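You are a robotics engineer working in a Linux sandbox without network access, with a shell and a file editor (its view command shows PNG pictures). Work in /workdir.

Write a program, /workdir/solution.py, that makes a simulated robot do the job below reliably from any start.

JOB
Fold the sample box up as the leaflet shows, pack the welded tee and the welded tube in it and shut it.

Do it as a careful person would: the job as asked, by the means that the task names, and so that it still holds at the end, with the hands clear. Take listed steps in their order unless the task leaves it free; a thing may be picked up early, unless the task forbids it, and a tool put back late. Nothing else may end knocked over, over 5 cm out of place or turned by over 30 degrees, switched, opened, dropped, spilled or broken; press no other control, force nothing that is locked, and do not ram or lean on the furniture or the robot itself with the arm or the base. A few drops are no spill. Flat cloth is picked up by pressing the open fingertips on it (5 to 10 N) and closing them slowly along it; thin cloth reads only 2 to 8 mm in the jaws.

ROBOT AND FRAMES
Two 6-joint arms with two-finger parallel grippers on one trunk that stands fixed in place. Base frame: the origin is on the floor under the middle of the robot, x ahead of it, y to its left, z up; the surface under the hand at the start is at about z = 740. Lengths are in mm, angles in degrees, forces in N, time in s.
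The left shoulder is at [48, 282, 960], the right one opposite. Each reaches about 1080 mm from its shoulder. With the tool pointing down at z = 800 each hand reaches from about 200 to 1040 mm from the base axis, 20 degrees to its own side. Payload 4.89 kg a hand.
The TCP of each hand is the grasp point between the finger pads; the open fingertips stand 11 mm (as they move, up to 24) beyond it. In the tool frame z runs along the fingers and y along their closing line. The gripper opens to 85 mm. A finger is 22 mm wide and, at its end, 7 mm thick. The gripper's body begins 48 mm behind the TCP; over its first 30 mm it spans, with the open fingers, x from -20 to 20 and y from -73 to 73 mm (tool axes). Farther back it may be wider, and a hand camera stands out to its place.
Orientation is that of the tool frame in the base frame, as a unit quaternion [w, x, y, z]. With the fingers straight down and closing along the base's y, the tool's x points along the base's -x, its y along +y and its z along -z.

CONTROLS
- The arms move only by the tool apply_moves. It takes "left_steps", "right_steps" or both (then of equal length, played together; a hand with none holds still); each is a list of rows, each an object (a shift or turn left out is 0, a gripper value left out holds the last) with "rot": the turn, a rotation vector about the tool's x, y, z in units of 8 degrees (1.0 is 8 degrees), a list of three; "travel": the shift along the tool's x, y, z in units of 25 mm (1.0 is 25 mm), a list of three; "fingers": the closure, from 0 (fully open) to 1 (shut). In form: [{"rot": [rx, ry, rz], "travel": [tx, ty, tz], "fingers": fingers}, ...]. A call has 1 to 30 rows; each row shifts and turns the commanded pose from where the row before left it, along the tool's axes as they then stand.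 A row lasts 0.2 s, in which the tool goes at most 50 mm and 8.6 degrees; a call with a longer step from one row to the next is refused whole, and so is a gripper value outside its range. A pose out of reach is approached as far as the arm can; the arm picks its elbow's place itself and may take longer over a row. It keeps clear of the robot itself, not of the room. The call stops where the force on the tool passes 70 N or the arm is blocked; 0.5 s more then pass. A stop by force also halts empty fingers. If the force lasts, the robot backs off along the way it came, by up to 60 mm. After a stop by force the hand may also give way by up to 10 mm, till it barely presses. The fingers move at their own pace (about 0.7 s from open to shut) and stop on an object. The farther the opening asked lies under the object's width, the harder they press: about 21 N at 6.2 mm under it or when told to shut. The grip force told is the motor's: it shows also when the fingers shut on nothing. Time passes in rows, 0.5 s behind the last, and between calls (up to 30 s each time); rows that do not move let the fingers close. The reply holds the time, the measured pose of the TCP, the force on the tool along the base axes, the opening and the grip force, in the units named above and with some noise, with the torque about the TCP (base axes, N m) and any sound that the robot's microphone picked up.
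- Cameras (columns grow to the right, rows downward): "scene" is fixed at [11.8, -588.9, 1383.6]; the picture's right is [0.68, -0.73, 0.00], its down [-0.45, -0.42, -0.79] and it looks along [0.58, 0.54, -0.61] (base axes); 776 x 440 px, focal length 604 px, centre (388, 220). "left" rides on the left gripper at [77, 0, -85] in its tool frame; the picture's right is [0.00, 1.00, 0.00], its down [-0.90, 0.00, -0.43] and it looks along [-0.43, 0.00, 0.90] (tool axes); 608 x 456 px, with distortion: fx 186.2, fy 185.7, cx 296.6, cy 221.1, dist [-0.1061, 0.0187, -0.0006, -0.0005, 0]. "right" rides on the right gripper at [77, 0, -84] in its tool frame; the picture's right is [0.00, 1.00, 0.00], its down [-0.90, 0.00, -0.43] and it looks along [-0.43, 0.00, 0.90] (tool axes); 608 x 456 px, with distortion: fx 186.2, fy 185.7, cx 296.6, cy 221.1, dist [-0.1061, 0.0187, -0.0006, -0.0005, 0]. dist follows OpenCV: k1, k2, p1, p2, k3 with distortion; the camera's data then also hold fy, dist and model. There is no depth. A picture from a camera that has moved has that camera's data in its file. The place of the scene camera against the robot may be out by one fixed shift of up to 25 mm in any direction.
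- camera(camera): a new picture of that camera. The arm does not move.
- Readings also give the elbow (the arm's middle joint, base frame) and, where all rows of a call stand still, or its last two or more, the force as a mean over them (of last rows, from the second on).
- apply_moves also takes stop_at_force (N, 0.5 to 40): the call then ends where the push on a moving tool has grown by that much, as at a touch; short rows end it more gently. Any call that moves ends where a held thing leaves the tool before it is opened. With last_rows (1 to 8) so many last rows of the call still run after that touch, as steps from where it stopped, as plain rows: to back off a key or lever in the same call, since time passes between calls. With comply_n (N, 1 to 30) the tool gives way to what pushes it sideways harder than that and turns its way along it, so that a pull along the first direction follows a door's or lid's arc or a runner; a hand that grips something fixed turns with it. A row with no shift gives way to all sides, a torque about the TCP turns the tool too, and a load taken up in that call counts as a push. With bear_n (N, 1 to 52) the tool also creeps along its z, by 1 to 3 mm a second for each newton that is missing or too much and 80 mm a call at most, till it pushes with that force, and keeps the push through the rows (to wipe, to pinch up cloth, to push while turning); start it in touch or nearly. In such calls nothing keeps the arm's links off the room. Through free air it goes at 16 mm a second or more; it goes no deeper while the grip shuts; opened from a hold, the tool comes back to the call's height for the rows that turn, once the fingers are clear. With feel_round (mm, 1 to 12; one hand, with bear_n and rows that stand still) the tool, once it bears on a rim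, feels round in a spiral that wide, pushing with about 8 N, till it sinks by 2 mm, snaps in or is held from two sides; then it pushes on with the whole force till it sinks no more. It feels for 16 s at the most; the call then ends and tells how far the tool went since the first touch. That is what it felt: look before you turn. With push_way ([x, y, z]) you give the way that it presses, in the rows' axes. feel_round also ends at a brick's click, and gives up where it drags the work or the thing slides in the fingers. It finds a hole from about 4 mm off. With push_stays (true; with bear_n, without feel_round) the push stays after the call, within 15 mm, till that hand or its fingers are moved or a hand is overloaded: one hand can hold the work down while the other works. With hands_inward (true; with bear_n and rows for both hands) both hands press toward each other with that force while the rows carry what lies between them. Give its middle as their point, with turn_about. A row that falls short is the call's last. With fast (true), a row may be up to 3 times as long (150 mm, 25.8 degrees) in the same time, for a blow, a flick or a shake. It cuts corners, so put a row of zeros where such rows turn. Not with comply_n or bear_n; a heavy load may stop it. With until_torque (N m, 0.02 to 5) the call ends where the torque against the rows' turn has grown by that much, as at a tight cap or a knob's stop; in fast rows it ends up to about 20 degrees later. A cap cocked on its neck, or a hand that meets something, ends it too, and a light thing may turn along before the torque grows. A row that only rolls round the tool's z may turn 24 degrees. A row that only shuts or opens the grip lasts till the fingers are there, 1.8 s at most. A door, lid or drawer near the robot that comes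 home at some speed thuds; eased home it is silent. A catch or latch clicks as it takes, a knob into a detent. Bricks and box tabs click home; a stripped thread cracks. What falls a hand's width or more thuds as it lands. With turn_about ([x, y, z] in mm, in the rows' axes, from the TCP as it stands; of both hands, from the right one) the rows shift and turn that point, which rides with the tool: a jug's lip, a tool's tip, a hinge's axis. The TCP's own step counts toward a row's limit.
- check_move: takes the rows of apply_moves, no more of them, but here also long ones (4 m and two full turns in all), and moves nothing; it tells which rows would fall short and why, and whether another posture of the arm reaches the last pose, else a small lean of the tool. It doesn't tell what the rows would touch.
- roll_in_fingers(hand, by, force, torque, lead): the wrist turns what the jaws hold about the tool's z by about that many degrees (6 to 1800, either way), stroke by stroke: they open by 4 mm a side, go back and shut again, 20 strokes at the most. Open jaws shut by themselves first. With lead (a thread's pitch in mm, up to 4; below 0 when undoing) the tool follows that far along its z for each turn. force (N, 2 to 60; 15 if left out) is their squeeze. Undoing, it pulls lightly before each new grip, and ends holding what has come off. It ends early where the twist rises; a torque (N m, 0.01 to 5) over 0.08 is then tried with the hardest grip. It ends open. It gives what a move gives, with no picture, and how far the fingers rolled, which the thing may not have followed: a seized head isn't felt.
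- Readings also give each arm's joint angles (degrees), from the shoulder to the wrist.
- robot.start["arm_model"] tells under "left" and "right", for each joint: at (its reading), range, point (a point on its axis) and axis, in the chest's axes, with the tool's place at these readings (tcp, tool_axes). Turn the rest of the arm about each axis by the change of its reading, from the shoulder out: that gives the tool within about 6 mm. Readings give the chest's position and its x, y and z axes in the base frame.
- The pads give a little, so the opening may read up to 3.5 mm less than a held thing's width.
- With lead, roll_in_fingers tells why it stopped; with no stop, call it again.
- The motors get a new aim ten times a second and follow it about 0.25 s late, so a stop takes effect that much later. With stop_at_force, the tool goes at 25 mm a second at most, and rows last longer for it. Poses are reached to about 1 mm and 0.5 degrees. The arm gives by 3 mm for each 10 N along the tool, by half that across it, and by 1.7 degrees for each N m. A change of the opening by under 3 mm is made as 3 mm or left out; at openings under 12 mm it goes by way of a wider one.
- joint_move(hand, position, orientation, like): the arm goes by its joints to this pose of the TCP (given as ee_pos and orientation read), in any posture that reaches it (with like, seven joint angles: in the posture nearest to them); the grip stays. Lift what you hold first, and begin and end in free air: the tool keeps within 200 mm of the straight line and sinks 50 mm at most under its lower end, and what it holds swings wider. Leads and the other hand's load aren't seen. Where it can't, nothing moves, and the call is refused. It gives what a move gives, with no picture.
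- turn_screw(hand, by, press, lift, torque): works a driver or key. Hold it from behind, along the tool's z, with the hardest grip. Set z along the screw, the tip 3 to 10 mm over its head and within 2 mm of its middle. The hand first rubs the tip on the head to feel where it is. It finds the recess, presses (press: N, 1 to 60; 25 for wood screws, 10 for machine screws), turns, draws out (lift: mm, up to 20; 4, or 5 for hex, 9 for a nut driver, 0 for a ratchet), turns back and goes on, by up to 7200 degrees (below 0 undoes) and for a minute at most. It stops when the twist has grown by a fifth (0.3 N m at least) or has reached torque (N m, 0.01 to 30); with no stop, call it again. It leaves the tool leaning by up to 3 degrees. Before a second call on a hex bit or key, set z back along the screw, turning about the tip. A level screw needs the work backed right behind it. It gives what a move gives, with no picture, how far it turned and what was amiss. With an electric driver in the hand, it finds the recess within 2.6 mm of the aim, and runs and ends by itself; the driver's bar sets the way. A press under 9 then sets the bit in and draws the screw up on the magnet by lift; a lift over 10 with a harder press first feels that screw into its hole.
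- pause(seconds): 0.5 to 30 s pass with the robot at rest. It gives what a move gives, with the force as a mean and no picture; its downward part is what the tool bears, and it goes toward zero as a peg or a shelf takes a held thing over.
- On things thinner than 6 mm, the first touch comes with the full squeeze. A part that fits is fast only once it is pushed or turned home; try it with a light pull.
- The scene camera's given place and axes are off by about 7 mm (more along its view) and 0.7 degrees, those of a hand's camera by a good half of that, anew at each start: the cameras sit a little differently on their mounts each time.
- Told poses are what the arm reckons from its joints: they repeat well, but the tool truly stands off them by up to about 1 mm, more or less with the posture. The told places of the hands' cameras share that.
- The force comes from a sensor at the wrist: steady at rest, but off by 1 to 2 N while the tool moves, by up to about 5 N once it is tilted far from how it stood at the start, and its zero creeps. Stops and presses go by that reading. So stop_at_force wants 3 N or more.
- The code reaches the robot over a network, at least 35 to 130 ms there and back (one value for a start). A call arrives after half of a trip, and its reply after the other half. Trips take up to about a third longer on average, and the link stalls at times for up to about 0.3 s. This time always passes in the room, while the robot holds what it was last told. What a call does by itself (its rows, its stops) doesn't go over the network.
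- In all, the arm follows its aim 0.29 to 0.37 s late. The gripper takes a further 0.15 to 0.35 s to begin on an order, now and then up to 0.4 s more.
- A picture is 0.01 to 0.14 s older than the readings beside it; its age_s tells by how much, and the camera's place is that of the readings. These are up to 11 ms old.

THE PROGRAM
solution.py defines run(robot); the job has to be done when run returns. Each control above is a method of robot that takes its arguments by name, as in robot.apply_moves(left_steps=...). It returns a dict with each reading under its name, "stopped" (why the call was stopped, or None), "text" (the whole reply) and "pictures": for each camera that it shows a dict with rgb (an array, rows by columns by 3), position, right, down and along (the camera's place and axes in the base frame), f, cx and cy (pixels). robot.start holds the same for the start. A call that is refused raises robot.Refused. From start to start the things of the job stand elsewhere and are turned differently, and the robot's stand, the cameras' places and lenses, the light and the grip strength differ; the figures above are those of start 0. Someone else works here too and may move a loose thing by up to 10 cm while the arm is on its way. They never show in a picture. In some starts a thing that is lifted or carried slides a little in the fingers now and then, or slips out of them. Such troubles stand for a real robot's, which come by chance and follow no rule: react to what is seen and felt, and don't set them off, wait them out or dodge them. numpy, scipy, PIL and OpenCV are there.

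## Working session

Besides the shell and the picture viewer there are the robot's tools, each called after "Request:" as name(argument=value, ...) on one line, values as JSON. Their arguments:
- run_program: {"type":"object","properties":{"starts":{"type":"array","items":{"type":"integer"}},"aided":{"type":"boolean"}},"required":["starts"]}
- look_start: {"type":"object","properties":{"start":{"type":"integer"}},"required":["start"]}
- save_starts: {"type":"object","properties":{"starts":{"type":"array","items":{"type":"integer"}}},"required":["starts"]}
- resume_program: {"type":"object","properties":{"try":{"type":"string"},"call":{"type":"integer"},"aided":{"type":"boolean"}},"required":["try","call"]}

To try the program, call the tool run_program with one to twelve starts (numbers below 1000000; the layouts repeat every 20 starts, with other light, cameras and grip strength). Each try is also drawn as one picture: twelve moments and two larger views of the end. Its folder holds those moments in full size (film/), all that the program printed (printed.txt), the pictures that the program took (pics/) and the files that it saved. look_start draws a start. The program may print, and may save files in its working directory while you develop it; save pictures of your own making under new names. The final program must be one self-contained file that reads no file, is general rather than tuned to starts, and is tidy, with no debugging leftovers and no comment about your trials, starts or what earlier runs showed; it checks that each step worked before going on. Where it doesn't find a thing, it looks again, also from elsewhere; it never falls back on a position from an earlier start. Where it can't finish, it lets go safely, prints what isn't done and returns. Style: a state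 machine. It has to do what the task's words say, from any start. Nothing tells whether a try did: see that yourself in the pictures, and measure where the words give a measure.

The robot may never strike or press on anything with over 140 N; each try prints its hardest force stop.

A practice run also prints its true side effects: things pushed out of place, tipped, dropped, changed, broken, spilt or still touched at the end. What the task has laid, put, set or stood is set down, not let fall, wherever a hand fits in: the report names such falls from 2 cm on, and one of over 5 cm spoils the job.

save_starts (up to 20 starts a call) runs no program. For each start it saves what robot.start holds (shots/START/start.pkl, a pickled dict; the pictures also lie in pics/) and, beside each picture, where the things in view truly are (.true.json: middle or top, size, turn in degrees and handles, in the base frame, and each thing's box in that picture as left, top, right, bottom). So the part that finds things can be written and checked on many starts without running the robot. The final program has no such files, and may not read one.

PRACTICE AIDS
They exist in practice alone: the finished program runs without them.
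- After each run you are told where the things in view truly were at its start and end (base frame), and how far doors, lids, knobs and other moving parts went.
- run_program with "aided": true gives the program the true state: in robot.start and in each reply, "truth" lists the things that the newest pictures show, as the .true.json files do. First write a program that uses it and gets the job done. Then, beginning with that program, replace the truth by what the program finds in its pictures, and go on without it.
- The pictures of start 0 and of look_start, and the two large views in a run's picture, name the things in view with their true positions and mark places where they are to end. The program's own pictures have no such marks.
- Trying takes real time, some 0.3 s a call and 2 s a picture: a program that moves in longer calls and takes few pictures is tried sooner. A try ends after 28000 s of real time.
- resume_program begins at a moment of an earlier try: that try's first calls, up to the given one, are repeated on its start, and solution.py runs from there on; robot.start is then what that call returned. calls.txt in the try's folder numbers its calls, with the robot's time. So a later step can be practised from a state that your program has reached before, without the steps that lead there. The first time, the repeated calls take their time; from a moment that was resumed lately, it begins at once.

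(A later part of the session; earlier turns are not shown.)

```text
truly, at the start (base frame, mm): sample box middle [526.0, 20.0, 741.0], turned -11.0 degrees; welded tee middle [722.0, -265.0, 750.0], turned -47.0 degrees; sample box inside top [527.0, 21.0, 743.0], turned -11.0 degrees; welded tube middle [486.0, 440.0, 750.0], turned -65.0 degrees; sample box lid flap middle [585.0, 318.0, 741.0], turned to 0.0 degrees (shut 90.0, open 0.0); sample box right lid wing middle [671.0, 206.0, 741.0], turned to 0.0 degrees (shut 90.0, open 0.0); sample box lid middle [566.0, 223.0, 741.0], turned to 0.0 degrees (shut 90.0, open 0.0); sample box right front ear middle [620.0, -108.0, 741.0], turned to -0.0 degrees (shut 90.0, open 0.0); sample box inner wall middle [495.0, -139.0, 741.0], turned to 0.0 degrees (shut 90.0, open 0.0); sample box wall top middle [501.0, -112.0, 741.0], turned to -0.0 degrees (shut 90.0, open 0.0); sample box left lid wing middle [463.0, 246.0, 741.0], turned to 0.0 degrees (shut 90.0, open 0.0); sample box front wall middle [506.0, -85.0, 741.0], turned to -0.0 degrees (shut 90.0, open 0.0); sample box right side middle [640.0, -3.0, 741.0], turned to 0.0 degrees (shut 90.0, open 0.0); sample box right back ear middle [661.0, 101.0, 741.0], turned to 0.0 degrees (shut 90.0, open 0.0); sample box back wall middle [547.0, 124.0, 741.0], turned to -0.0 degrees (shut 90.0, open 0.0); leaflet middle [816.0, 38.0, 873.0], turned -93.0 degrees
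truly, at the end (base frame, mm): sample box middle [526.0, 20.0, 741.0], turned -11.0 degrees; welded tee middle [722.0, -265.0, 750.0], turned -47.0 degrees; sample box inside top [527.0, 21.0, 743.0], turned -11.0 degrees; welded tube middle [431.0, -223.0, 750.0], turned 1.0 degrees; sample box inner wall middle [495.0, -139.0, 741.0], turned to 0.0 degrees (shut 90.0, open 0.0); sample box wall top middle [501.0, -112.0, 741.0], turned to -0.0 degrees (shut 90.0, open 0.0); sample box front wall middle [506.0, -85.0, 741.0], turned to -0.0 degrees (shut 90.0, open 0.0); sample box left front ear middle [392.0, -64.0, 741.0], turned to -0.0 degrees (shut 90.0, open 0.0); sample box right front ear middle [620.0, -108.0, 741.0], turned to -0.0 degrees (shut 90.0, open 0.0); sample box left side middle [412.0, 42.0, 741.0], turned to 0.0 degrees (shut 90.0, open 0.0); sample box right side middle [640.0, -3.0, 741.0], turned to 0.0 degrees (shut 90.0, open 0.0); sample box back wall middle [547.0, 124.0, 741.0], turned to -0.0 degrees (shut 90.0, open 0.0); sample box left back ear middle [433.0, 146.0, 741.0], turned to 0.0 degrees (shut 90.0, open 0.0)
truly, parts that move: sample box lid flap turns from 90 (shut) to 0 (open) degrees: 0 at the start, 0 to 0 on the way, 0 at the end; sample box right lid wing turns from 90 (shut) to 0 (open) degrees: 0 at the start, 0 to 0 on the way, 0 at the end; sample box lid turns from 90 (shut) to 0 (open) degrees: 0 at the start, 0 to 0 on the way, 0 at the end; sample box right front ear turns from 90 (shut) to 0 (open) degrees: -0 at the start, -0 to -0 on the way, -0 at the end; sample box inner wall turns from 90 (shut) to 0 (open) degrees: 0 at the start, 0 to 0 on the way, 0 at the end; sample box wall top turns from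 90 (shut) to 0 (open) degrees: -0 at the start, -0 to -0 on the way, -0 at the end; sample box left lid wing turns from 90 (shut) to 0 (open) degrees: 0 at the start, 0 to 0 on the way, 0 at the end; sample box front wall turns from 90 (shut) to 0 (open) degrees: -0 at the start, -0 to -0 on the way, -0 at the end
Could not make room for the folding: the left hand was stopped (stopped in row 27 (left hand): the held thing left the tool; the commanded pose is now the measured one).
Could not make room for the folding: the right hand does not get to its place.
While drawing back: the left hand does not get to its place.
Could not make room for the folding: the right hand does not get to its place.
While drawing back: the left hand does not get to its place.
Could not make room for the folding: the right hand does not get to its place.
While drawing back: the left hand does not get to its place.
Could not make room for the folding: the right hand does not get to its place.
While drawing back: the left hand does not get to its place.
Could not make room for the folding: the right hand does not get to its place.
While drawing back: the left hand does not get to its place.
While drawing back: the left hand does not get to its place.
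Not done: make room for the folding; stand the side walls up; turn the back ears in; turn the front ears in; stand the front wall up; roll the inner wall over and lock it; stand the back wall and the lid up; bend the lid's wings in; bend the lid's flap in; pack the tee and the tube; shut the lid.

start 214: the program ran to its end; ended at 1153 s after 483 calls; force stops 0; side effects: none; picture: runs/052_start214/film.png
truly, at the start (base frame, mm): sample box middle [598.0, -42.0, 741.0], turned 161.0 degrees; welded tee middle [597.0, -433.0, 750.0], turned 0.0 degrees; sample box inside top [597.0, -44.0, 743.0], turned 161.0 degrees; welded tube middle [607.0, 269.0, 750.0], turned 127.0 degrees; sample box left lid wing middle [631.0, -275.0, 741.0], turned to 0.0 degrees (shut 90.0, open 0.0); sample box inner wall middle [649.0, 111.0, 741.0], turned to 0.0 degrees (shut 90.0, open 0.0); sample box left back ear middle [674.0, -179.0, 741.0], turned to 0.0 degrees (shut 90.0, open 0.0); sample box wall top middle [641.0, 85.0, 741.0], turned to -0.0 degrees (shut 90.0, open 0.0); sample box front wall middle [632.0, 59.0, 741.0], turned to -0.0 degrees (shut 90.0, open 0.0); sample box lid middle [532.0, -239.0, 741.0], turned to 0.0 degrees (shut 90.0, open 0.0); sample box lid flap middle [501.0, -330.0, 741.0], turned to 0.0 degrees (shut 90.0, open 0.0); sample box right front ear middle [522.0, 97.0, 741.0], turned to -0.0 degrees (shut 90.0, open 0.0); sample box left front ear middle [742.0, 23.0, 741.0], turned to -0.0 degrees (shut 90.0, open 0.0); sample box back wall middle [564.0, -143.0, 741.0], turned to -0.0 degrees (shut 90.0, open 0.0); leaflet middle [880.0, -72.0, 873.0], turned -91.0 degrees; sample box left side middle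 [708.0, -79.0, 741.0], turned to 0.0 degrees (shut 90.0, open 0.0)
truly, at the end (base frame, mm): sample box middle [582.0, 4.0, 741.0], turned 178.0 degrees; sample box inside top [582.0, 3.0, 743.0], turned 178.0 degrees; sample box wall top middle [585.0, 83.0, 791.0], turned to 87.2 degrees (shut 90.0, open 0.0); sample box front wall middle [585.0, 86.0, 766.0], turned to 89.4 degrees (shut 90.0, open 0.0); sample box inner wall middle [585.0, 79.0, 767.0], turned to 92.0 degrees (shut 90.0, open 0.0); sample box lid flap middle [585.0, 75.0, 767.0], turned to 86.0 degrees (shut 90.0, open 0.0); sample box lid middle [582.0, -3.0, 789.0], turned to 93.7 degrees (shut 90.0, open 0.0); sample box left side middle [674.0, 1.0, 766.0], turned to 89.5 degrees (shut 90.0, open 0.0); sample box right lid wing middle [499.0, 3.0, 770.0], turned to 102.6 degrees (shut 90.0, open 0.0); sample box right side middle [491.0, 8.0, 766.0], turned to 89.7 degrees (shut 90.0, open 0.0); sample box back wall middle [579.0, -78.0, 766.0], turned to 87.6 degrees (shut 90.0, open 0.0); leaflet middle [880.0, -72.0, 873.0], turned -91.0 degrees
truly, parts that move: sample box left lid wing turns from 90 (shut) to 0 (open) degrees: 0 at the start, 0 to 172 on the way, 102.7 at the end; sample box inner wall turns from 90 (shut) to 0 (open) degrees: 0 at the start, -3.6 to 108.4 on the way, 92 at the end; sample box left back ear turns from 90 (shut) to 0 (open) degrees: 0 at the start, -68.3 to 156.8 on the way, 89.4 at the end; sample box wall top turns from 90 (shut) to 0 (open) degrees: -0 at the start, -0 to 98.5 on the way, 87.2 at the end; sample box front wall turns from 90 (shut) to 0 (open) degrees: -0 at the start, -0.2 to 90.5 on the way, 89.4 at the end; sample box lid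 turns from 90 (shut) to 0 (open) degrees: 0 at the start, -0.3 to 93.7 on the way, 93.7 at the end; sample box lid flap turns from 90 (shut) to 0 (open) degrees: 0 at the start, -6.6 to 100.1 on the way, 86 at the end; sample box right front ear turns from 90 (shut) to 0 (open) degrees: -0 at the start, -68.4 to 156.1 on the way, 89.6 at the end
Could not stand the back wall and the lid up: the edge of the flap did not come off the table.
Could not pack the tee and the tube: the tee is no longer where it was seen.
The box is folded, packed and shut.

start 215: the program ran to its end; ended at 1144 s after 477 calls; force stops 0; side effects: none; picture: runs/052_start215/film.png
truly, at the start (base frame, mm): sample box middle [520.0, -108.0, 741.0], turned 24.0 degrees; welded tee middle [597.0, -392.0, 750.0], turned 9.0 degrees; sample box inside top [519.0, -107.0, 743.0], turned 24.0 degrees; welded tube middle [564.0, 231.0, 750.0], turned -28.0 degrees; sample box right lid wing middle [531.0, 127.0, 741.0], turned to 0.0 degrees (shut 90.0, open 0.0); sample box right back ear middle [583.0, 35.0, 741.0], turned to 0.0 degrees (shut 90.0, open 0.0); sample box right side middle [626.0, -61.0, 741.0], turned to 0.0 degrees (shut 90.0, open 0.0); leaflet middle [824.0, -71.0, 873.0], turned -91.0 degrees; sample box lid middle [436.0, 81.0, 741.0], turned to -0.0 degrees (shut 90.0, open 0.0); sample box back wall middle [477.0, -11.0, 741.0], turned to -0.0 degrees (shut 90.0, open 0.0); sample box inner wall middle [585.0, -256.0, 741.0], turned to -0.0 degrees (shut 90.0, open 0.0); sample box left front ear middle [457.0, -254.0, 741.0], turned to -0.0 degrees (shut 90.0, open 0.0); sample box wall top middle [574.0, -231.0, 741.0], turned to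 -0.0 degrees (shut 90.0, open 0.0); sample box lid flap middle [397.0, 169.0, 741.0], turned to 0.0 degrees (shut 90.0, open 0.0); sample box front wall middle [563.0, -206.0, 741.0], turned to -0.0 degrees (shut 90.0, open 0.0); sample box right front ear middle [669.0, -160.0, 741.0], turned to -0.0 degrees (shut 90.0, open 0.0)
truly, at the end (base frame, mm): sample box middle [527.0, -33.0, 741.0], turned -1.0 degrees; sample box inside top [527.0, -31.0, 743.0], turned -1.0 degrees; sample box wall top middle [527.0, -112.0, 791.0], turned to 87.8 degrees (shut 90.0, open 0.0); sample box front wall middle [527.0, -115.0, 766.0], turned to 89.4 degrees (shut 90.0, open 0.0); sample box inner wall middle [527.0, -108.0, 767.0], turned to 91.4 degrees (shut 90.0, open 0.0); sample box lid flap middle [527.0, -103.0, 767.0], turned to 86.1 degrees (shut 90.0, open 0.0); sample box lid middle [527.0, -26.0, 789.0], turned to 93.6 degrees (shut 90.0, open 0.0); sample box right side middle [619.0, -34.0, 766.0], turned to 89.4 degrees (shut 90.0, open 0.0); sample box left lid wing middle [444.0, -28.0, 770.0], turned to 102.4 degrees (shut 90.0, open 0.0); sample box left side middle [436.0, -32.0, 766.0], turned to 89.4 degrees (shut 90.0, open 0.0); sample box back wall middle [528.0, 50.0, 766.0], turned to 87.6 degrees (shut 90.0, open 0.0); leaflet middle [824.0, -71.0, 873.0], turned -91.0 degrees; yellow plug middle [543.0, 526.0, 748.0], turned -90.0 degrees
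truly, parts that move: sample box right lid wing turns from 90 (shut) to 0 (open) degrees: 0 at the start, 0 to 172 on the way, 102.6 at the end; sample box right back ear turns from 90 (shut) to 0 (open) degrees: 0 at the start, -63.4 to 156 on the way, 89.4 at the end; sample box right side turns from 90 (shut) to 0 (open) degrees: 0 at the start, 0 to 156.1 on the way, 89.4 at the end; sample box lid turns from 90 (shut) to 0 (open) degrees: -0 at the start, -0.3 to 93.6 on the way, 93.6 at the end; sample box back wall turns from 90 (shut) to 0 (open) degrees: -0 at the start, -0 to 88.9 on the way, 87.6 at the end; sample box inner wall turns from 90 (shut) to 0 (open) degrees: -0 at the start, -4.4 to 110.7 on the way, 91.4 at the end; sample box left front ear turns from 90 (shut) to 0 (open) degrees: -0 at the start, -69.3 to 159.2 on the way, 89.6 at the end; sample box wall top turns from 90 (shut) to 0 (open) degrees: -0 at the start, -0 to 98.1 on the way, 87.8 at the end
Could not make room for the folding: the right hand was stopped (stopped in row 7 (right hand): the held thing left the tool; the commanded pose is now the measured one).
The box is folded, packed and shut.

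start 201: the program ran to its end; ended at 1102 s after 444 calls; force stops 0; side effects: none; picture: runs/052_start201/film.png
truly, at the start (base frame, mm): sample box middle [491.0, 70.0, 741.0], turned 0.0 degrees; welded tee middle [471.0, -298.0, 750.0], turned 55.0 degrees; sample box inside top [491.0, 72.0, 743.0], turned 0.0 degrees; welded tube middle [393.0, 436.0, 750.0], turned -96.0 degrees; sample box inner wall middle [492.0, -91.0, 741.0], turned to 0.0 degrees (shut 90.0, open 0.0); sample box right lid wing middle [596.0, 281.0, 741.0], turned to 0.0 degrees (shut 90.0, open 0.0); sample box wall top middle [492.0, -64.0, 741.0], turned to -0.0 degrees (shut 90.0, open 0.0); sample box lid middle [490.0, 278.0, 741.0], turned to 0.0 degrees (shut 90.0, open 0.0); sample box front wall middle [492.0, -36.0, 741.0], turned to -0.0 degrees (shut 90.0, open 0.0); sample box right front ear middle [608.0, -36.0, 741.0], turned to -0.0 degrees (shut 90.0, open 0.0); sample box right back ear middle [606.0, 177.0, 741.0], turned to 0.0 degrees (shut 90.0, open 0.0); sample box lid flap middle [489.0, 374.0, 741.0], turned to 0.0 degrees (shut 90.0, open 0.0); sample box back wall middle [490.0, 177.0, 741.0], turned to -0.0 degrees (shut 90.0, open 0.0); leaflet middle [762.0, 90.0, 873.0], turned -91.0 degrees; sample box left front ear middle [376.0, -38.0, 741.0], turned to -0.0 degrees (shut 90.0, open 0.0); sample box left lid wing middle [384.0, 280.0, 741.0], turned to 0.0 degrees (shut 90.0, open 0.0)
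truly, at the end (base frame, mm): sample box inside top [476.0, 1.0, 743.0], turned -1.0 degrees; sample box wall top middle [475.0, -79.0, 791.0], turned to 87.0 degrees (shut 90.0, open 0.0); sample box front wall middle [475.0, -83.0, 766.0], turned to 89.4 degrees (shut 90.0, open 0.0); sample box inner wall middle [475.0, -75.0, 767.0], turned to 92.1 degrees (shut 90.0, open 0.0); sample box lid flap middle [475.0, -71.0, 766.0], turned to 85.7 degrees (shut 90.0, open 0.0); sample box lid middle [476.0, 6.0, 788.0], turned to 94.0 degrees (shut 90.0, open 0.0); sample box right side middle [568.0, -2.0, 766.0], turned to 89.5 degrees (shut 90.0, open 0.0); sample box left lid wing middle [393.0, 5.0, 770.0], turned to 102.4 degrees (shut 90.0, open 0.0); sample box left side middle [385.0, 0.0, 766.0], turned to 89.5 degrees (shut 90.0, open 0.0); sample box back wall middle [477.0, 82.0, 766.0], turned to 87.6 degrees (shut 90.0, open 0.0); leaflet middle [762.0, 90.0, 873.0], turned -91.0 degrees
truly, parts that move: sample box inner wall turns from 90 (shut) to 0 (open) degrees: 0 at the start, -6.1 to 108.3 on the way, 92.1 at the end; sample box right lid wing turns from 90 (shut) to 0 (open) degrees: 0 at the start, 0 to 172 on the way, 102.6 at the end; sample box wall top turns from 90 (shut) to 0 (open) degrees: -0 at the start, -0 to 98.5 on the way, 87 at the end; sample box lid turns from 90 (shut) to 0 (open) degrees: 0 at the start, -0.3 to 94 on the way, 94 at the end; sample box front wall turns from 90 (shut) to 0 (open) degrees: -0 at the start, -0.2 to 90.5 on the way, 89.4 at the end; sample box right front ear turns from 90 (shut) to 0 (open) degrees: -0 at the start, -68.1 to 155.5 on the way, 89.6 at the end; sample box right back ear turns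 from 90 (shut) to 0 (open) degrees: 0 at the start, -68 to 156.7 on the way, 89.5 at the end; sample box lid flap turns from 90 (shut) to 0 (open) degrees: 0 at the start, -1.1 to 98.7 on the way, 85.7 at the end
The box is folded, packed and shut.

start 205: the program ran to its end; ended at 1049 s after 440 calls; force stops 0; side effects: none; picture: runs/052_start205/film.png
truly, at the start (base frame, mm): sample box middle [491.0, -98.0, 741.0], turned 26.0 degrees; welded tee middle [601.0, -388.0, 750.0], turned 39.0 degrees; sample box inside top [490.0, -97.0, 743.0], turned 26.0 degrees; welded tube middle [509.0, 312.0, 750.0], turned 152.0 degrees; sample box right lid wing middle [493.0, 137.0, 741.0], turned to 0.0 degrees (shut 90.0, open 0.0); sample box right back ear middle [549.0, 48.0, 741.0], turned to 0.0 degrees (shut 90.0, open 0.0); sample box inner wall middle [562.0, -243.0, 741.0], turned to -0.0 degrees (shut 90.0, open 0.0); sample box lid middle [400.0, 88.0, 741.0], turned to 0.0 degrees (shut 90.0, open 0.0); sample box wall top middle [550.0, -219.0, 741.0], turned to -0.0 degrees (shut 90.0, open 0.0); sample box lid flap middle [357.0, 175.0, 741.0], turned to 0.0 degrees (shut 90.0, open 0.0); sample box back wall middle [444.0, -3.0, 741.0], turned to -0.0 degrees (shut 90.0, open 0.0); sample box front wall middle [538.0, -194.0, 741.0], turned to -0.0 degrees (shut 90.0, open 0.0); sample box right side middle [595.0, -47.0, 741.0], turned to 0.0 degrees (shut 90.0, open 0.0); sample box left front ear middle [434.0, -246.0, 741.0], turned to -0.0 degrees (shut 90.0, open 0.0); sample box right front ear middle [642.0, -144.0, 741.0], turned to -0.0 degrees (shut 90.0, open 0.0); sample box left lid wing middle [303.0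, 44.0, 741.0], turned to 0.0 degrees (shut 90.0, open 0.0)
truly, at the end (base frame, mm): sample box middle [527.0, -36.0, 741.0], turned 0.0 degrees; welded tee middle [601.0, -388.0, 750.0], turned 39.0 degrees; sample box inside top [527.0, -35.0, 743.0], turned 0.0 degrees; welded tube middle [429.0, -394.0, 750.0], turned 180.0 degrees; sample box lid flap middle [528.0, 111.0, 937.0], turned to 52.7 degrees (shut 90.0, open 0.0); sample box lid middle [528.0, 103.0, 848.0], turned to 33.3 degrees (shut 90.0, open 0.0); sample box left lid wing middle [445.0, 86.0, 856.0], turned to 103.2 degrees (shut 90.0, open 0.0); sample box right lid wing middle [610.0, 86.0, 856.0], turned to 103.3 degrees (shut 90.0, open 0.0); sample box back wall middle [528.0, 64.0, 758.0], turned to 41.2 degrees (shut 90.0, open 0.0); sample box left back ear middle [463.0, 44.0, 766.0], turned to 85.2 degrees (shut 90.0, open 0.0); sample box right back ear middle [592.0, 44.0, 766.0], turned to 85.2 degrees (shut 90.0, open 0.0); sample box wall top middle [527.0, -115.0, 791.0], turned to 87.5 degrees (shut 90.0, open 0.0); sample box left side middle [435.0, -36.0, 766.0], turned to 89.1 degrees (shut 90.0, open 0.0); sample box right side middle [619.0, -37.0, 766.0], turned to 89.1 degrees (shut 90.0, open 0.0); sample box front wall middle [527.0, -118.0, 766.0], turned to 89.4 degrees (shut 90.0, open 0.0); sample box inner wall middle [527.0, -111.0, 767.0], turned to 91.6 degrees (shut 90.0, open 0.0)
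truly, parts that move: sample box right lid wing turns from 90 (shut) to 0 (open) degrees: 0 at the start, 0 to 172 on the way, 103.3 at the end; sample box right back ear turns from 90 (shut) to 0 (open) degrees: 0 at the start, -66.7 to 158.1 on the way, 85.2 at the end; sample box inner wall turns from 90 (shut) to 0 (open) degrees: -0 at the start, -3.2 to 109.1 on the way, 91.6 at the end; sample box lid turns from 90 (shut) to 0 (open) degrees: 0 at the start, -0.3 to 69.8 on the way, 33.3 at the end; sample box wall top turns from 90 (shut) to 0 (open) degrees: -0 at the start, -0 to 97.3 on the way, 87.5 at the end; sample box lid flap turns from 90 (shut) to 0 (open) degrees: 0 at the start, -4 to 98.4 on the way, 52.7 at the end; sample box back wall turns from 90 (shut) to 0 (open) degrees: -0 at the start, -0 to 89.9 on the way, 41.2 at the end; sample box front wall turns from 90 (shut) to 0 (open) degrees: -0 at the start, -0.3 to 90.6 on the way, 89.4 at the end
Could not bend the lid's flap in: the right hand does not get to its place.
While drawing back: the right hand does not get to its place.
Could not bend the lid's flap in: the right hand does not get to its place.
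While drawing back: the right hand does not get to its place.
Could not bend the lid's flap in: the right hand does not get to its place.
While drawing back: the right hand does not get to its place.
Could not bend the lid's flap in: the right hand does not get to its place.
Could not bend the lid's flap in: the right hand does not get to its place.
Could not bend the lid's flap in: the right hand does not get to its place.
Not done: bend the lid's flap in; pack the tee and the tube; shut the lid.

start 207: the program ran to its end; ended at 1179 s after 491 calls; force stops 0; side effects: none; picture: runs/052_start207/film.png
truly, at the start (base frame, mm): sample box middle [576.0, -132.0, 741.0], turned 7.0 degrees; welded tee middle [535.0, -410.0, 750.0], turned 77.0 degrees; sample box inside top [576.0, -130.0, 743.0], turned 7.0 degrees; welded tube middle [510.0, 354.0, 750.0], turned -9.0 degrees; sample box right lid wing middle [654.0, 90.0, 741.0], turned to 0.0 degrees (shut 90.0, open 0.0); sample box lid flap middle [537.0, 170.0, 741.0], turned to 0.0 degrees (shut 90.0, open 0.0); sample box lid middle [549.0, 74.0, 741.0], turned to 0.0 degrees (shut 90.0, open 0.0); sample box left front ear middle [474.0, -253.0, 741.0], turned to -0.0 degrees (shut 90.0, open 0.0); leaflet middle [821.0, -49.0, 873.0], turned -89.0 degrees; sample box right back ear middle [677.0, -12.0, 741.0], turned to 0.0 degrees (shut 90.0, open 0.0); sample box inner wall middle [596.0, -292.0, 741.0], turned to 0.0 degrees (shut 90.0, open 0.0); sample box wall top middle [593.0, -265.0, 741.0], turned to -0.0 degrees (shut 90.0, open 0.0); sample box front wall middle [589.0, -237.0, 741.0], turned to -0.0 degrees (shut 90.0, open 0.0); sample box back wall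 middle [562.0, -26.0, 741.0], turned to -0.0 degrees (shut 90.0, open 0.0); sample box left lid wing middle [444.0, 64.0, 741.0], turned to 0.0 degrees (shut 90.0, open 0.0); sample box left side middle [460.0, -146.0, 741.0], turned to 0.0 degrees (shut 90.0, open 0.0)
truly, at the end (base frame, mm): sample box middle [528.0, -25.0, 741.0], turned 0.0 degrees; sample box inside top [528.0, -23.0, 743.0], turned 0.0 degrees; sample box wall top middle [528.0, -103.0, 791.0], turned to 88.3 degrees (shut 90.0, open 0.0); sample box front wall middle [528.0, -107.0, 766.0], turned to 89.4 degrees (shut 90.0, open 0.0); sample box inner wall middle [528.0, -100.0, 767.0], turned to 90.9 degrees (shut 90.0, open 0.0); sample box lid flap middle [528.0, -95.0, 767.0], turned to 85.9 degrees (shut 90.0, open 0.0); sample box lid middle [528.0, -18.0, 789.0], turned to 93.8 degrees (shut 90.0, open 0.0); sample box right side middle [620.0, -25.0, 766.0], turned to 89.5 degrees (shut 90.0, open 0.0); sample box left lid wing middle [445.0, -21.0, 770.0], turned to 102.5 degrees (shut 90.0, open 0.0); sample box left side middle [436.0, -25.0, 766.0], turned to 89.5 degrees (shut 90.0, open 0.0); sample box back wall middle [528.0, 58.0, 766.0], turned to 87.6 degrees (shut 90.0, open 0.0); leaflet middle [821.0, -49.0, 873.0], turned -89.0 degrees; yellow plug middle [543.0, 577.0, 748.0], turned -90.0 degrees
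truly, parts that move: sample box right lid wing turns from 90 (shut) to 0 (open) degrees: 0 at the start, 0 to 172 on the way, 102.7 at the end; sample box lid flap turns from 90 (shut) to 0 (open) degrees: 0 at the start, -4.9 to 98.3 on the way, 85.9 at the end; sample box lid turns from 90 (shut) to 0 (open) degrees: 0 at the start, -0.3 to 93.8 on the way, 93.8 at the end; sample box left front ear turns from 90 (shut) to 0 (open) degrees: -0 at the start, -70.1 to 156 on the way, 89.6 at the end; sample box right back ear turns from 90 (shut) to 0 (open) degrees: 0 at the start, -66.1 to 156.4 on the way, 89.4 at the end; sample box inner wall turns from 90 (shut) to 0 (open) degrees: 0 at the start, -3.2 to 108.4 on the way, 90.9 at the end; sample box wall top turns from 90 (shut) to 0 (open) degrees: -0 at the start, -0.1 to 98.1 on the way, 88.3 at the end; sample box front wall turns from 90 (shut) to 0 (open) degrees: -0 at the start, -0.2 to 90.5 on the way, 89.4 at the end
Could not stand the front wall up: the edge of the inner did not come off the table.
The box is folded, packed and shut.

start 213: the program ran to its end; ended at 1236 s after 522 calls; force stops 0; side effects: none; picture: runs/052_start213/film.png
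truly, at the start (base frame, mm): sample box middle [442.0, -124.0, 741.0], turned 21.0 degrees; welded tee middle [348.0, -379.0, 750.0], turned 144.0 degrees; sample box inside top [441.0, -123.0, 743.0], turned 21.0 degrees; welded tube middle [345.0, 311.0, 750.0], turned -29.0 degrees; sample box right lid wing middle [464.0, 110.0, 741.0], turned to 0.0 degrees (shut 90.0, open 0.0); sample box right back ear middle [512.0, 16.0, 741.0], turned to 0.0 degrees (shut 90.0, open 0.0); leaflet middle [716.0, -146.0, 873.0], turned -87.0 degrees; sample box right side middle [550.0, -82.0, 741.0], turned to 0.0 degrees (shut 90.0, open 0.0); sample box inner wall middle [501.0, -275.0, 741.0], turned to 0.0 degrees (shut 90.0, open 0.0); sample box lid middle [367.0, 69.0, 741.0], turned to 0.0 degrees (shut 90.0, open 0.0); sample box right front ear middle [589.0, -182.0, 741.0], turned to -0.0 degrees (shut 90.0, open 0.0); sample box back wall middle [403.0, -25.0, 741.0], turned to -0.0 degrees (shut 90.0, open 0.0); sample box wall top middle [491.0, -249.0, 741.0], turned to -0.0 degrees (shut 90.0, open 0.0); sample box lid flap middle [332.0, 159.0, 741.0], turned to 0.0 degrees (shut 90.0, open 0.0); sample box front wall middle [481.0, -223.0, 741.0], turned to -0.0 degrees (shut 90.0, open 0.0); sample box left front ear middle [373.0, -267.0, 741.0], turned to -0.0 degrees (shut 90.0, open 0.0)
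truly, at the end (base frame, mm): sample box inside top [427.0, -31.0, 743.0], turned -1.0 degrees; sample box wall top middle [426.0, -111.0, 791.0], turned to 87.9 degrees (shut 90.0, open 0.0); sample box front wall middle [426.0, -115.0, 766.0], turned to 89.4 degrees (shut 90.0, open 0.0); sample box inner wall middle [426.0, -107.0, 767.0], turned to 91.2 degrees (shut 90.0, open 0.0); sample box lid flap middle [426.0, -103.0, 766.0], turned to 85.8 degrees (shut 90.0, open 0.0); sample box lid middle [427.0, -26.0, 788.0], turned to 93.9 degrees (shut 90.0, open 0.0); sample box right side middle [519.0, -34.0, 766.0], turned to 89.5 degrees (shut 90.0, open 0.0); sample box left lid wing middle [344.0, -28.0, 770.0], turned to 102.6 degrees (shut 90.0, open 0.0); sample box left side middle [335.0, -32.0, 766.0], turned to 89.5 degrees (shut 90.0, open 0.0); leaflet middle [716.0, -146.0, 873.0], turned -87.0 degrees; sample box back wall middle [428.0, 50.0, 766.0], turned to 87.6 degrees (shut 90.0, open 0.0); yellow plug middle [443.0, 576.0, 748.0], turned -90.0 degrees
truly, parts that move: sample box right lid wing turns from 90 (shut) to 0 (open) degrees: 0 at the start, 0 to 172 on the way, 102.7 at the end; sample box right back ear turns from 90 (shut) to 0 (open) degrees: 0 at the start, -66.2 to 159.3 on the way, 89.4 at the end; sample box right side turns from 90 (shut) to 0 (open) degrees: 0 at the start, 0 to 157 on the way, 89.5 at the end; sample box inner wall turns from 90 (shut) to 0 (open) degrees: 0 at the start, -6.4 to 109.2 on the way, 91.2 at the end; sample box lid turns from 90 (shut) to 0 (open) degrees: 0 at the start, -0.3 to 93.9 on the way, 93.9 at the end; sample box right front ear turns from 90 (shut) to 0 (open) degrees: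 -0 at the start, -66.3 to 154.7 on the way, 89.6 at the end; sample box back wall turns from 90 (shut) to 0 (open) degrees: -0 at the start, -0 to 90.5 on the way, 87.6 at the end; sample box wall top turns from 90 (shut) to 0 (open) degrees: -0 at the start, -0 to 97.9 on the way, 87.9 at the end
Could not stand the front wall up: the edge of the inner did not come off the table.
Could not pack the tee and the tube: the right hand was stopped (stopped in row 11 (right hand): the held thing left the tool; the commanded pose is now the measured one).
The box is folded, packed and shut.
```

```bash
cd /workdir; ls; wc -l src/*.py
```

```text
__pycache__
dev
pics
runs
shots
solution.py
src
start0
tmp
   65 src/a_base.py
  132 src/b_view.py
  225 src/c_blank.py
   59 src/d_parts.py
  141 src/e_hand.py
  335 src/f_folds.py
  405 src/g_job.py
   33 src/h_run.py
 1395 total
```

```bash
cd /workdir; cat src/a_base.py src/e_hand.py
```

```text
"""Folds the sample box up as its leaflet shows, packs the welded tee and the welded tube, and shuts it.

One hand works from the front wall's end of the blank and the other from the lid's end; as a rule one of them pins the
box down while the other bends a crease. A model of the blank, fitted to the hand cameras' pictures after each fold,
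tells where the box is and how far its creases stand.
"""
import collections
import copy
import itertools

import cv2
import numpy as np
from scipy.spatial.transform import Rotation
from scipy.stats import siegelslopes

TABLE = 740.0   # the height of the table's top
CARD = 3.0      # the card's thickness
INSET = 162.0   # how far from the table's edge the box is folded: a finger fits on either side of the flat blank
NEAR, FAR = 305.0, 860.0   # how near to and how far from its first axis an arm reaches straight down to the table
X, Y, UP = np.eye(3)


class Trouble(Exception):
    """A step did not work."""


def sind(a):
    return np.sin(np.radians(a))


def cosd(a):
    return np.cos(np.radians(a))


def unit(v):
    return np.asarray(v, float) / np.linalg.norm(v)


def wrap(a, period=360):
    return (a + period / 2) % period - period / 2


def rotation(vector):
    """The matrix of a rotation vector in degrees."""
    return cv2.Rodrigues(np.radians(np.array(vector, float)))[0]


def rotvec(R):
    return np.degrees(Rotation.from_matrix(R).as_rotvec())


def ray(a):
    """The direction that rises by an angle from y toward z."""
    return np.array([0, cosd(a), sind(a)])


def finger_reach(width):
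    """How far the fingertips stand beyond the TCP at this opening."""
    return np.sqrt(57.15 ** 2 - (width / 2 - 4.9) ** 2) - 32.9


def tool_pose(tips, pointing=-UP, camera=-X, width=0, edge=0):
    z = unit(pointing)
    x = unit(camera - z * np.dot(camera, z))
    return tips - z * finger_reach(width) - x * edge, np.column_stack([x, np.cross(z, x), z])


# ---------------------------------------------------------------------------------------------- the arms

class Hand:
    """One arm. It keeps the pose that it was last told to take, since rows are steps from there."""

    def __init__(self, robot, name):
        self.robot, self.name = robot, name
        self.side = 1 if name == 'left' else -1
        self.foot = np.array([60, 420 * self.side, TABLE])
        self.reading = robot.start
        self.mount = np.zeros(6)
        self.carrying = False
        self.p, self.R = self.measured()

    def read(self, what):
        return np.array(self.reading[f'{self.name}_{what}'], float)

    def measured(self):
        return self.read('ee_pos'), Rotation.from_quat(np.roll(self.read('orientation'), -1)).as_matrix()

    def opening(self):
        return float(self.read('gripper_width'))

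    def tips(self):
        p, R = self.measured()
        return p + R[:, 2] * finger_reach(self.opening())

    def shifted(self, shift):
        return self.p + shift, self.R

    def drawn_back(self, distance):
        return self.shifted(-distance * self.R[:, 2])

    def distance(self, point):
        """How far a point of the table is from the arm's first axis."""
        return np.linalg.norm(point - self.foot)

    def downward(self, point):
        """How to point the fingers to get down to the table: with a slight lean where the elbow would fold too far."""
        return -UP + unit(self.foot - point) * np.clip((NEAR - self.distance(point)) / 250, 0, 0.2)

    def view(self):
        return View(self.robot.camera(camera=self.name)['pictures'][self.name], self.mount)

    def pause(self, seconds):
        self.reading = self.robot.pause(seconds=seconds)

    def path(self, poses, step):
        path = [(self.p, self.R)]
        for p, R in poses:
            start, axes = path[-1]
            turn = rotvec(axes.T @ R)
            count = int(max(1, np.ceil(np.linalg.norm(p - start) / step), np.ceil(np.linalg.norm(turn) / 7)))
            path += [(start + (p - start) * t, axes @ rotation(turn * t)) for t in np.arange(1, count + 1) / count]
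        return path[1:]

    def play(self, path, width=None, **options):
        """Runs along a path, a row to each pose; tells why it was stopped, if it was."""
        while path:
            count = -(-len(path) // -(-len(path) // 30))
            rows = []
            for p, R in path[:count]:
                rows.append({'travel': (self.R.T @ (p - self.p) / 25).tolist(), 'rot': (rotvec(self.R.T @ R) / 8).tolist()})
                self.p, self.R = p, R
            if width is not None:
                rows[0]['fingers'] = float(1 - width / 85)
            self.reading = self.robot.apply_moves(**{f'{self.name}_steps': rows}, **options)
            stopped = self.reading['stopped']
            if stopped:
                self.p, self.R = self.measured()
                if self.carrying or 'held thing' not in stopped:
                    return stopped
                # Card that was only pressed between the fingers has been left behind on purpose: go on from here.
                gaps = [np.linalg.norm(p - self.p) + np.linalg.norm(rotvec(self.R.T @ R)) for p, R in path[:count]]
                count = int(np.argmin(gaps))
                path = self.path(path[count:count + 1], 25) + path[count + 1:]
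            else:
                path = path[count:]
        return None

    def move(self, *poses, step=8.0, width=None, rest=0, **options):
        """Goes through the poses; it may bend card on the way."""
        path = self.path(poses or [(self.p, self.R)], step)
        stopped = self.play(path + path[-1:] * rest, width, **options)
        if stopped:
            raise Trouble(f'the {self.name} hand was stopped ({stopped})')

    def grip(self, width):
        self.move(width=width, rest=4)
        return self.opening()

    def fly(self, *poses, step=35.0, width=None):
        """Goes through free air, and makes up for what the arm is off at the end."""
        for _ in range(3):
            self.move(*poses, step=step, width=width)
            p, R = self.measured()
            if np.linalg.norm(p - self.p) < 1.5 and np.linalg.norm(rotvec(R.T @ self.R)) < 0.7:
                return
            self.p, self.R = p, R
            poses, width = poses[-1:], None
        raise Trouble(f'the {self.name} hand does not get to its place')

    def hop(self, pose):
        """Goes to a pose with the fingers open: up first, then across, then down."""
        p, R = pose
        top = max(p[2], self.p[2])
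        if np.linalg.norm(p - self.p) > 3:
            self.fly(self.shifted(UP * (top - self.p[2])), (np.array([*p[:2], top]), R), pose, width=85)

    def touch(self, pose, force=5.0, step=3.0):
        """Goes toward a pose until it meets something; tells whether it did."""
        stopped = self.play(self.path([pose], step), stop_at_force=force)
        if stopped and 'held thing' in stopped:
            raise Trouble('the part slipped out of the fingers')
        return bool(stopped)

    def slip_in(self, pose):
        """Brings the open fingers round something, and gives up if they run into it."""
        if self.touch(pose, force=10, step=5):
            raise Trouble(f'the {self.name} fingers ran into something')

    def bear(self, force, way, *poses, step=8.0):
        """Pushes along a way of the base frame with a force, through the poses and after them."""
        self.move(*poses, step=step, rest=0 if poses else 3, bear_n=force, push_stays=True, push_way=(self.R.T @ way).tolist())
        self.p = self.measured()[0]

    def retreat(self):
        """Sets down what it carries, lets go, and draws back and up, from wherever it is."""
        self.pause(0.5)
        self.p, self.R = self.measured()
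        if self.carrying and self.opening() > 1.2:
            self.play(self.path([self.shifted(UP * (TABLE + 2 - self.tips()[2]))], 3), stop_at_force=4)
        self.carrying = False
        if self.opening() < 45:
            self.grip(self.opening() + 14)
        if self.tips()[2] < TABLE + 250:
            self.move(self.drawn_back(50))
            self.p = self.measured()[0]
            self.fly(self.shifted(UP * np.clip(TABLE + 170 - self.tips()[2], 10, 120)))
```

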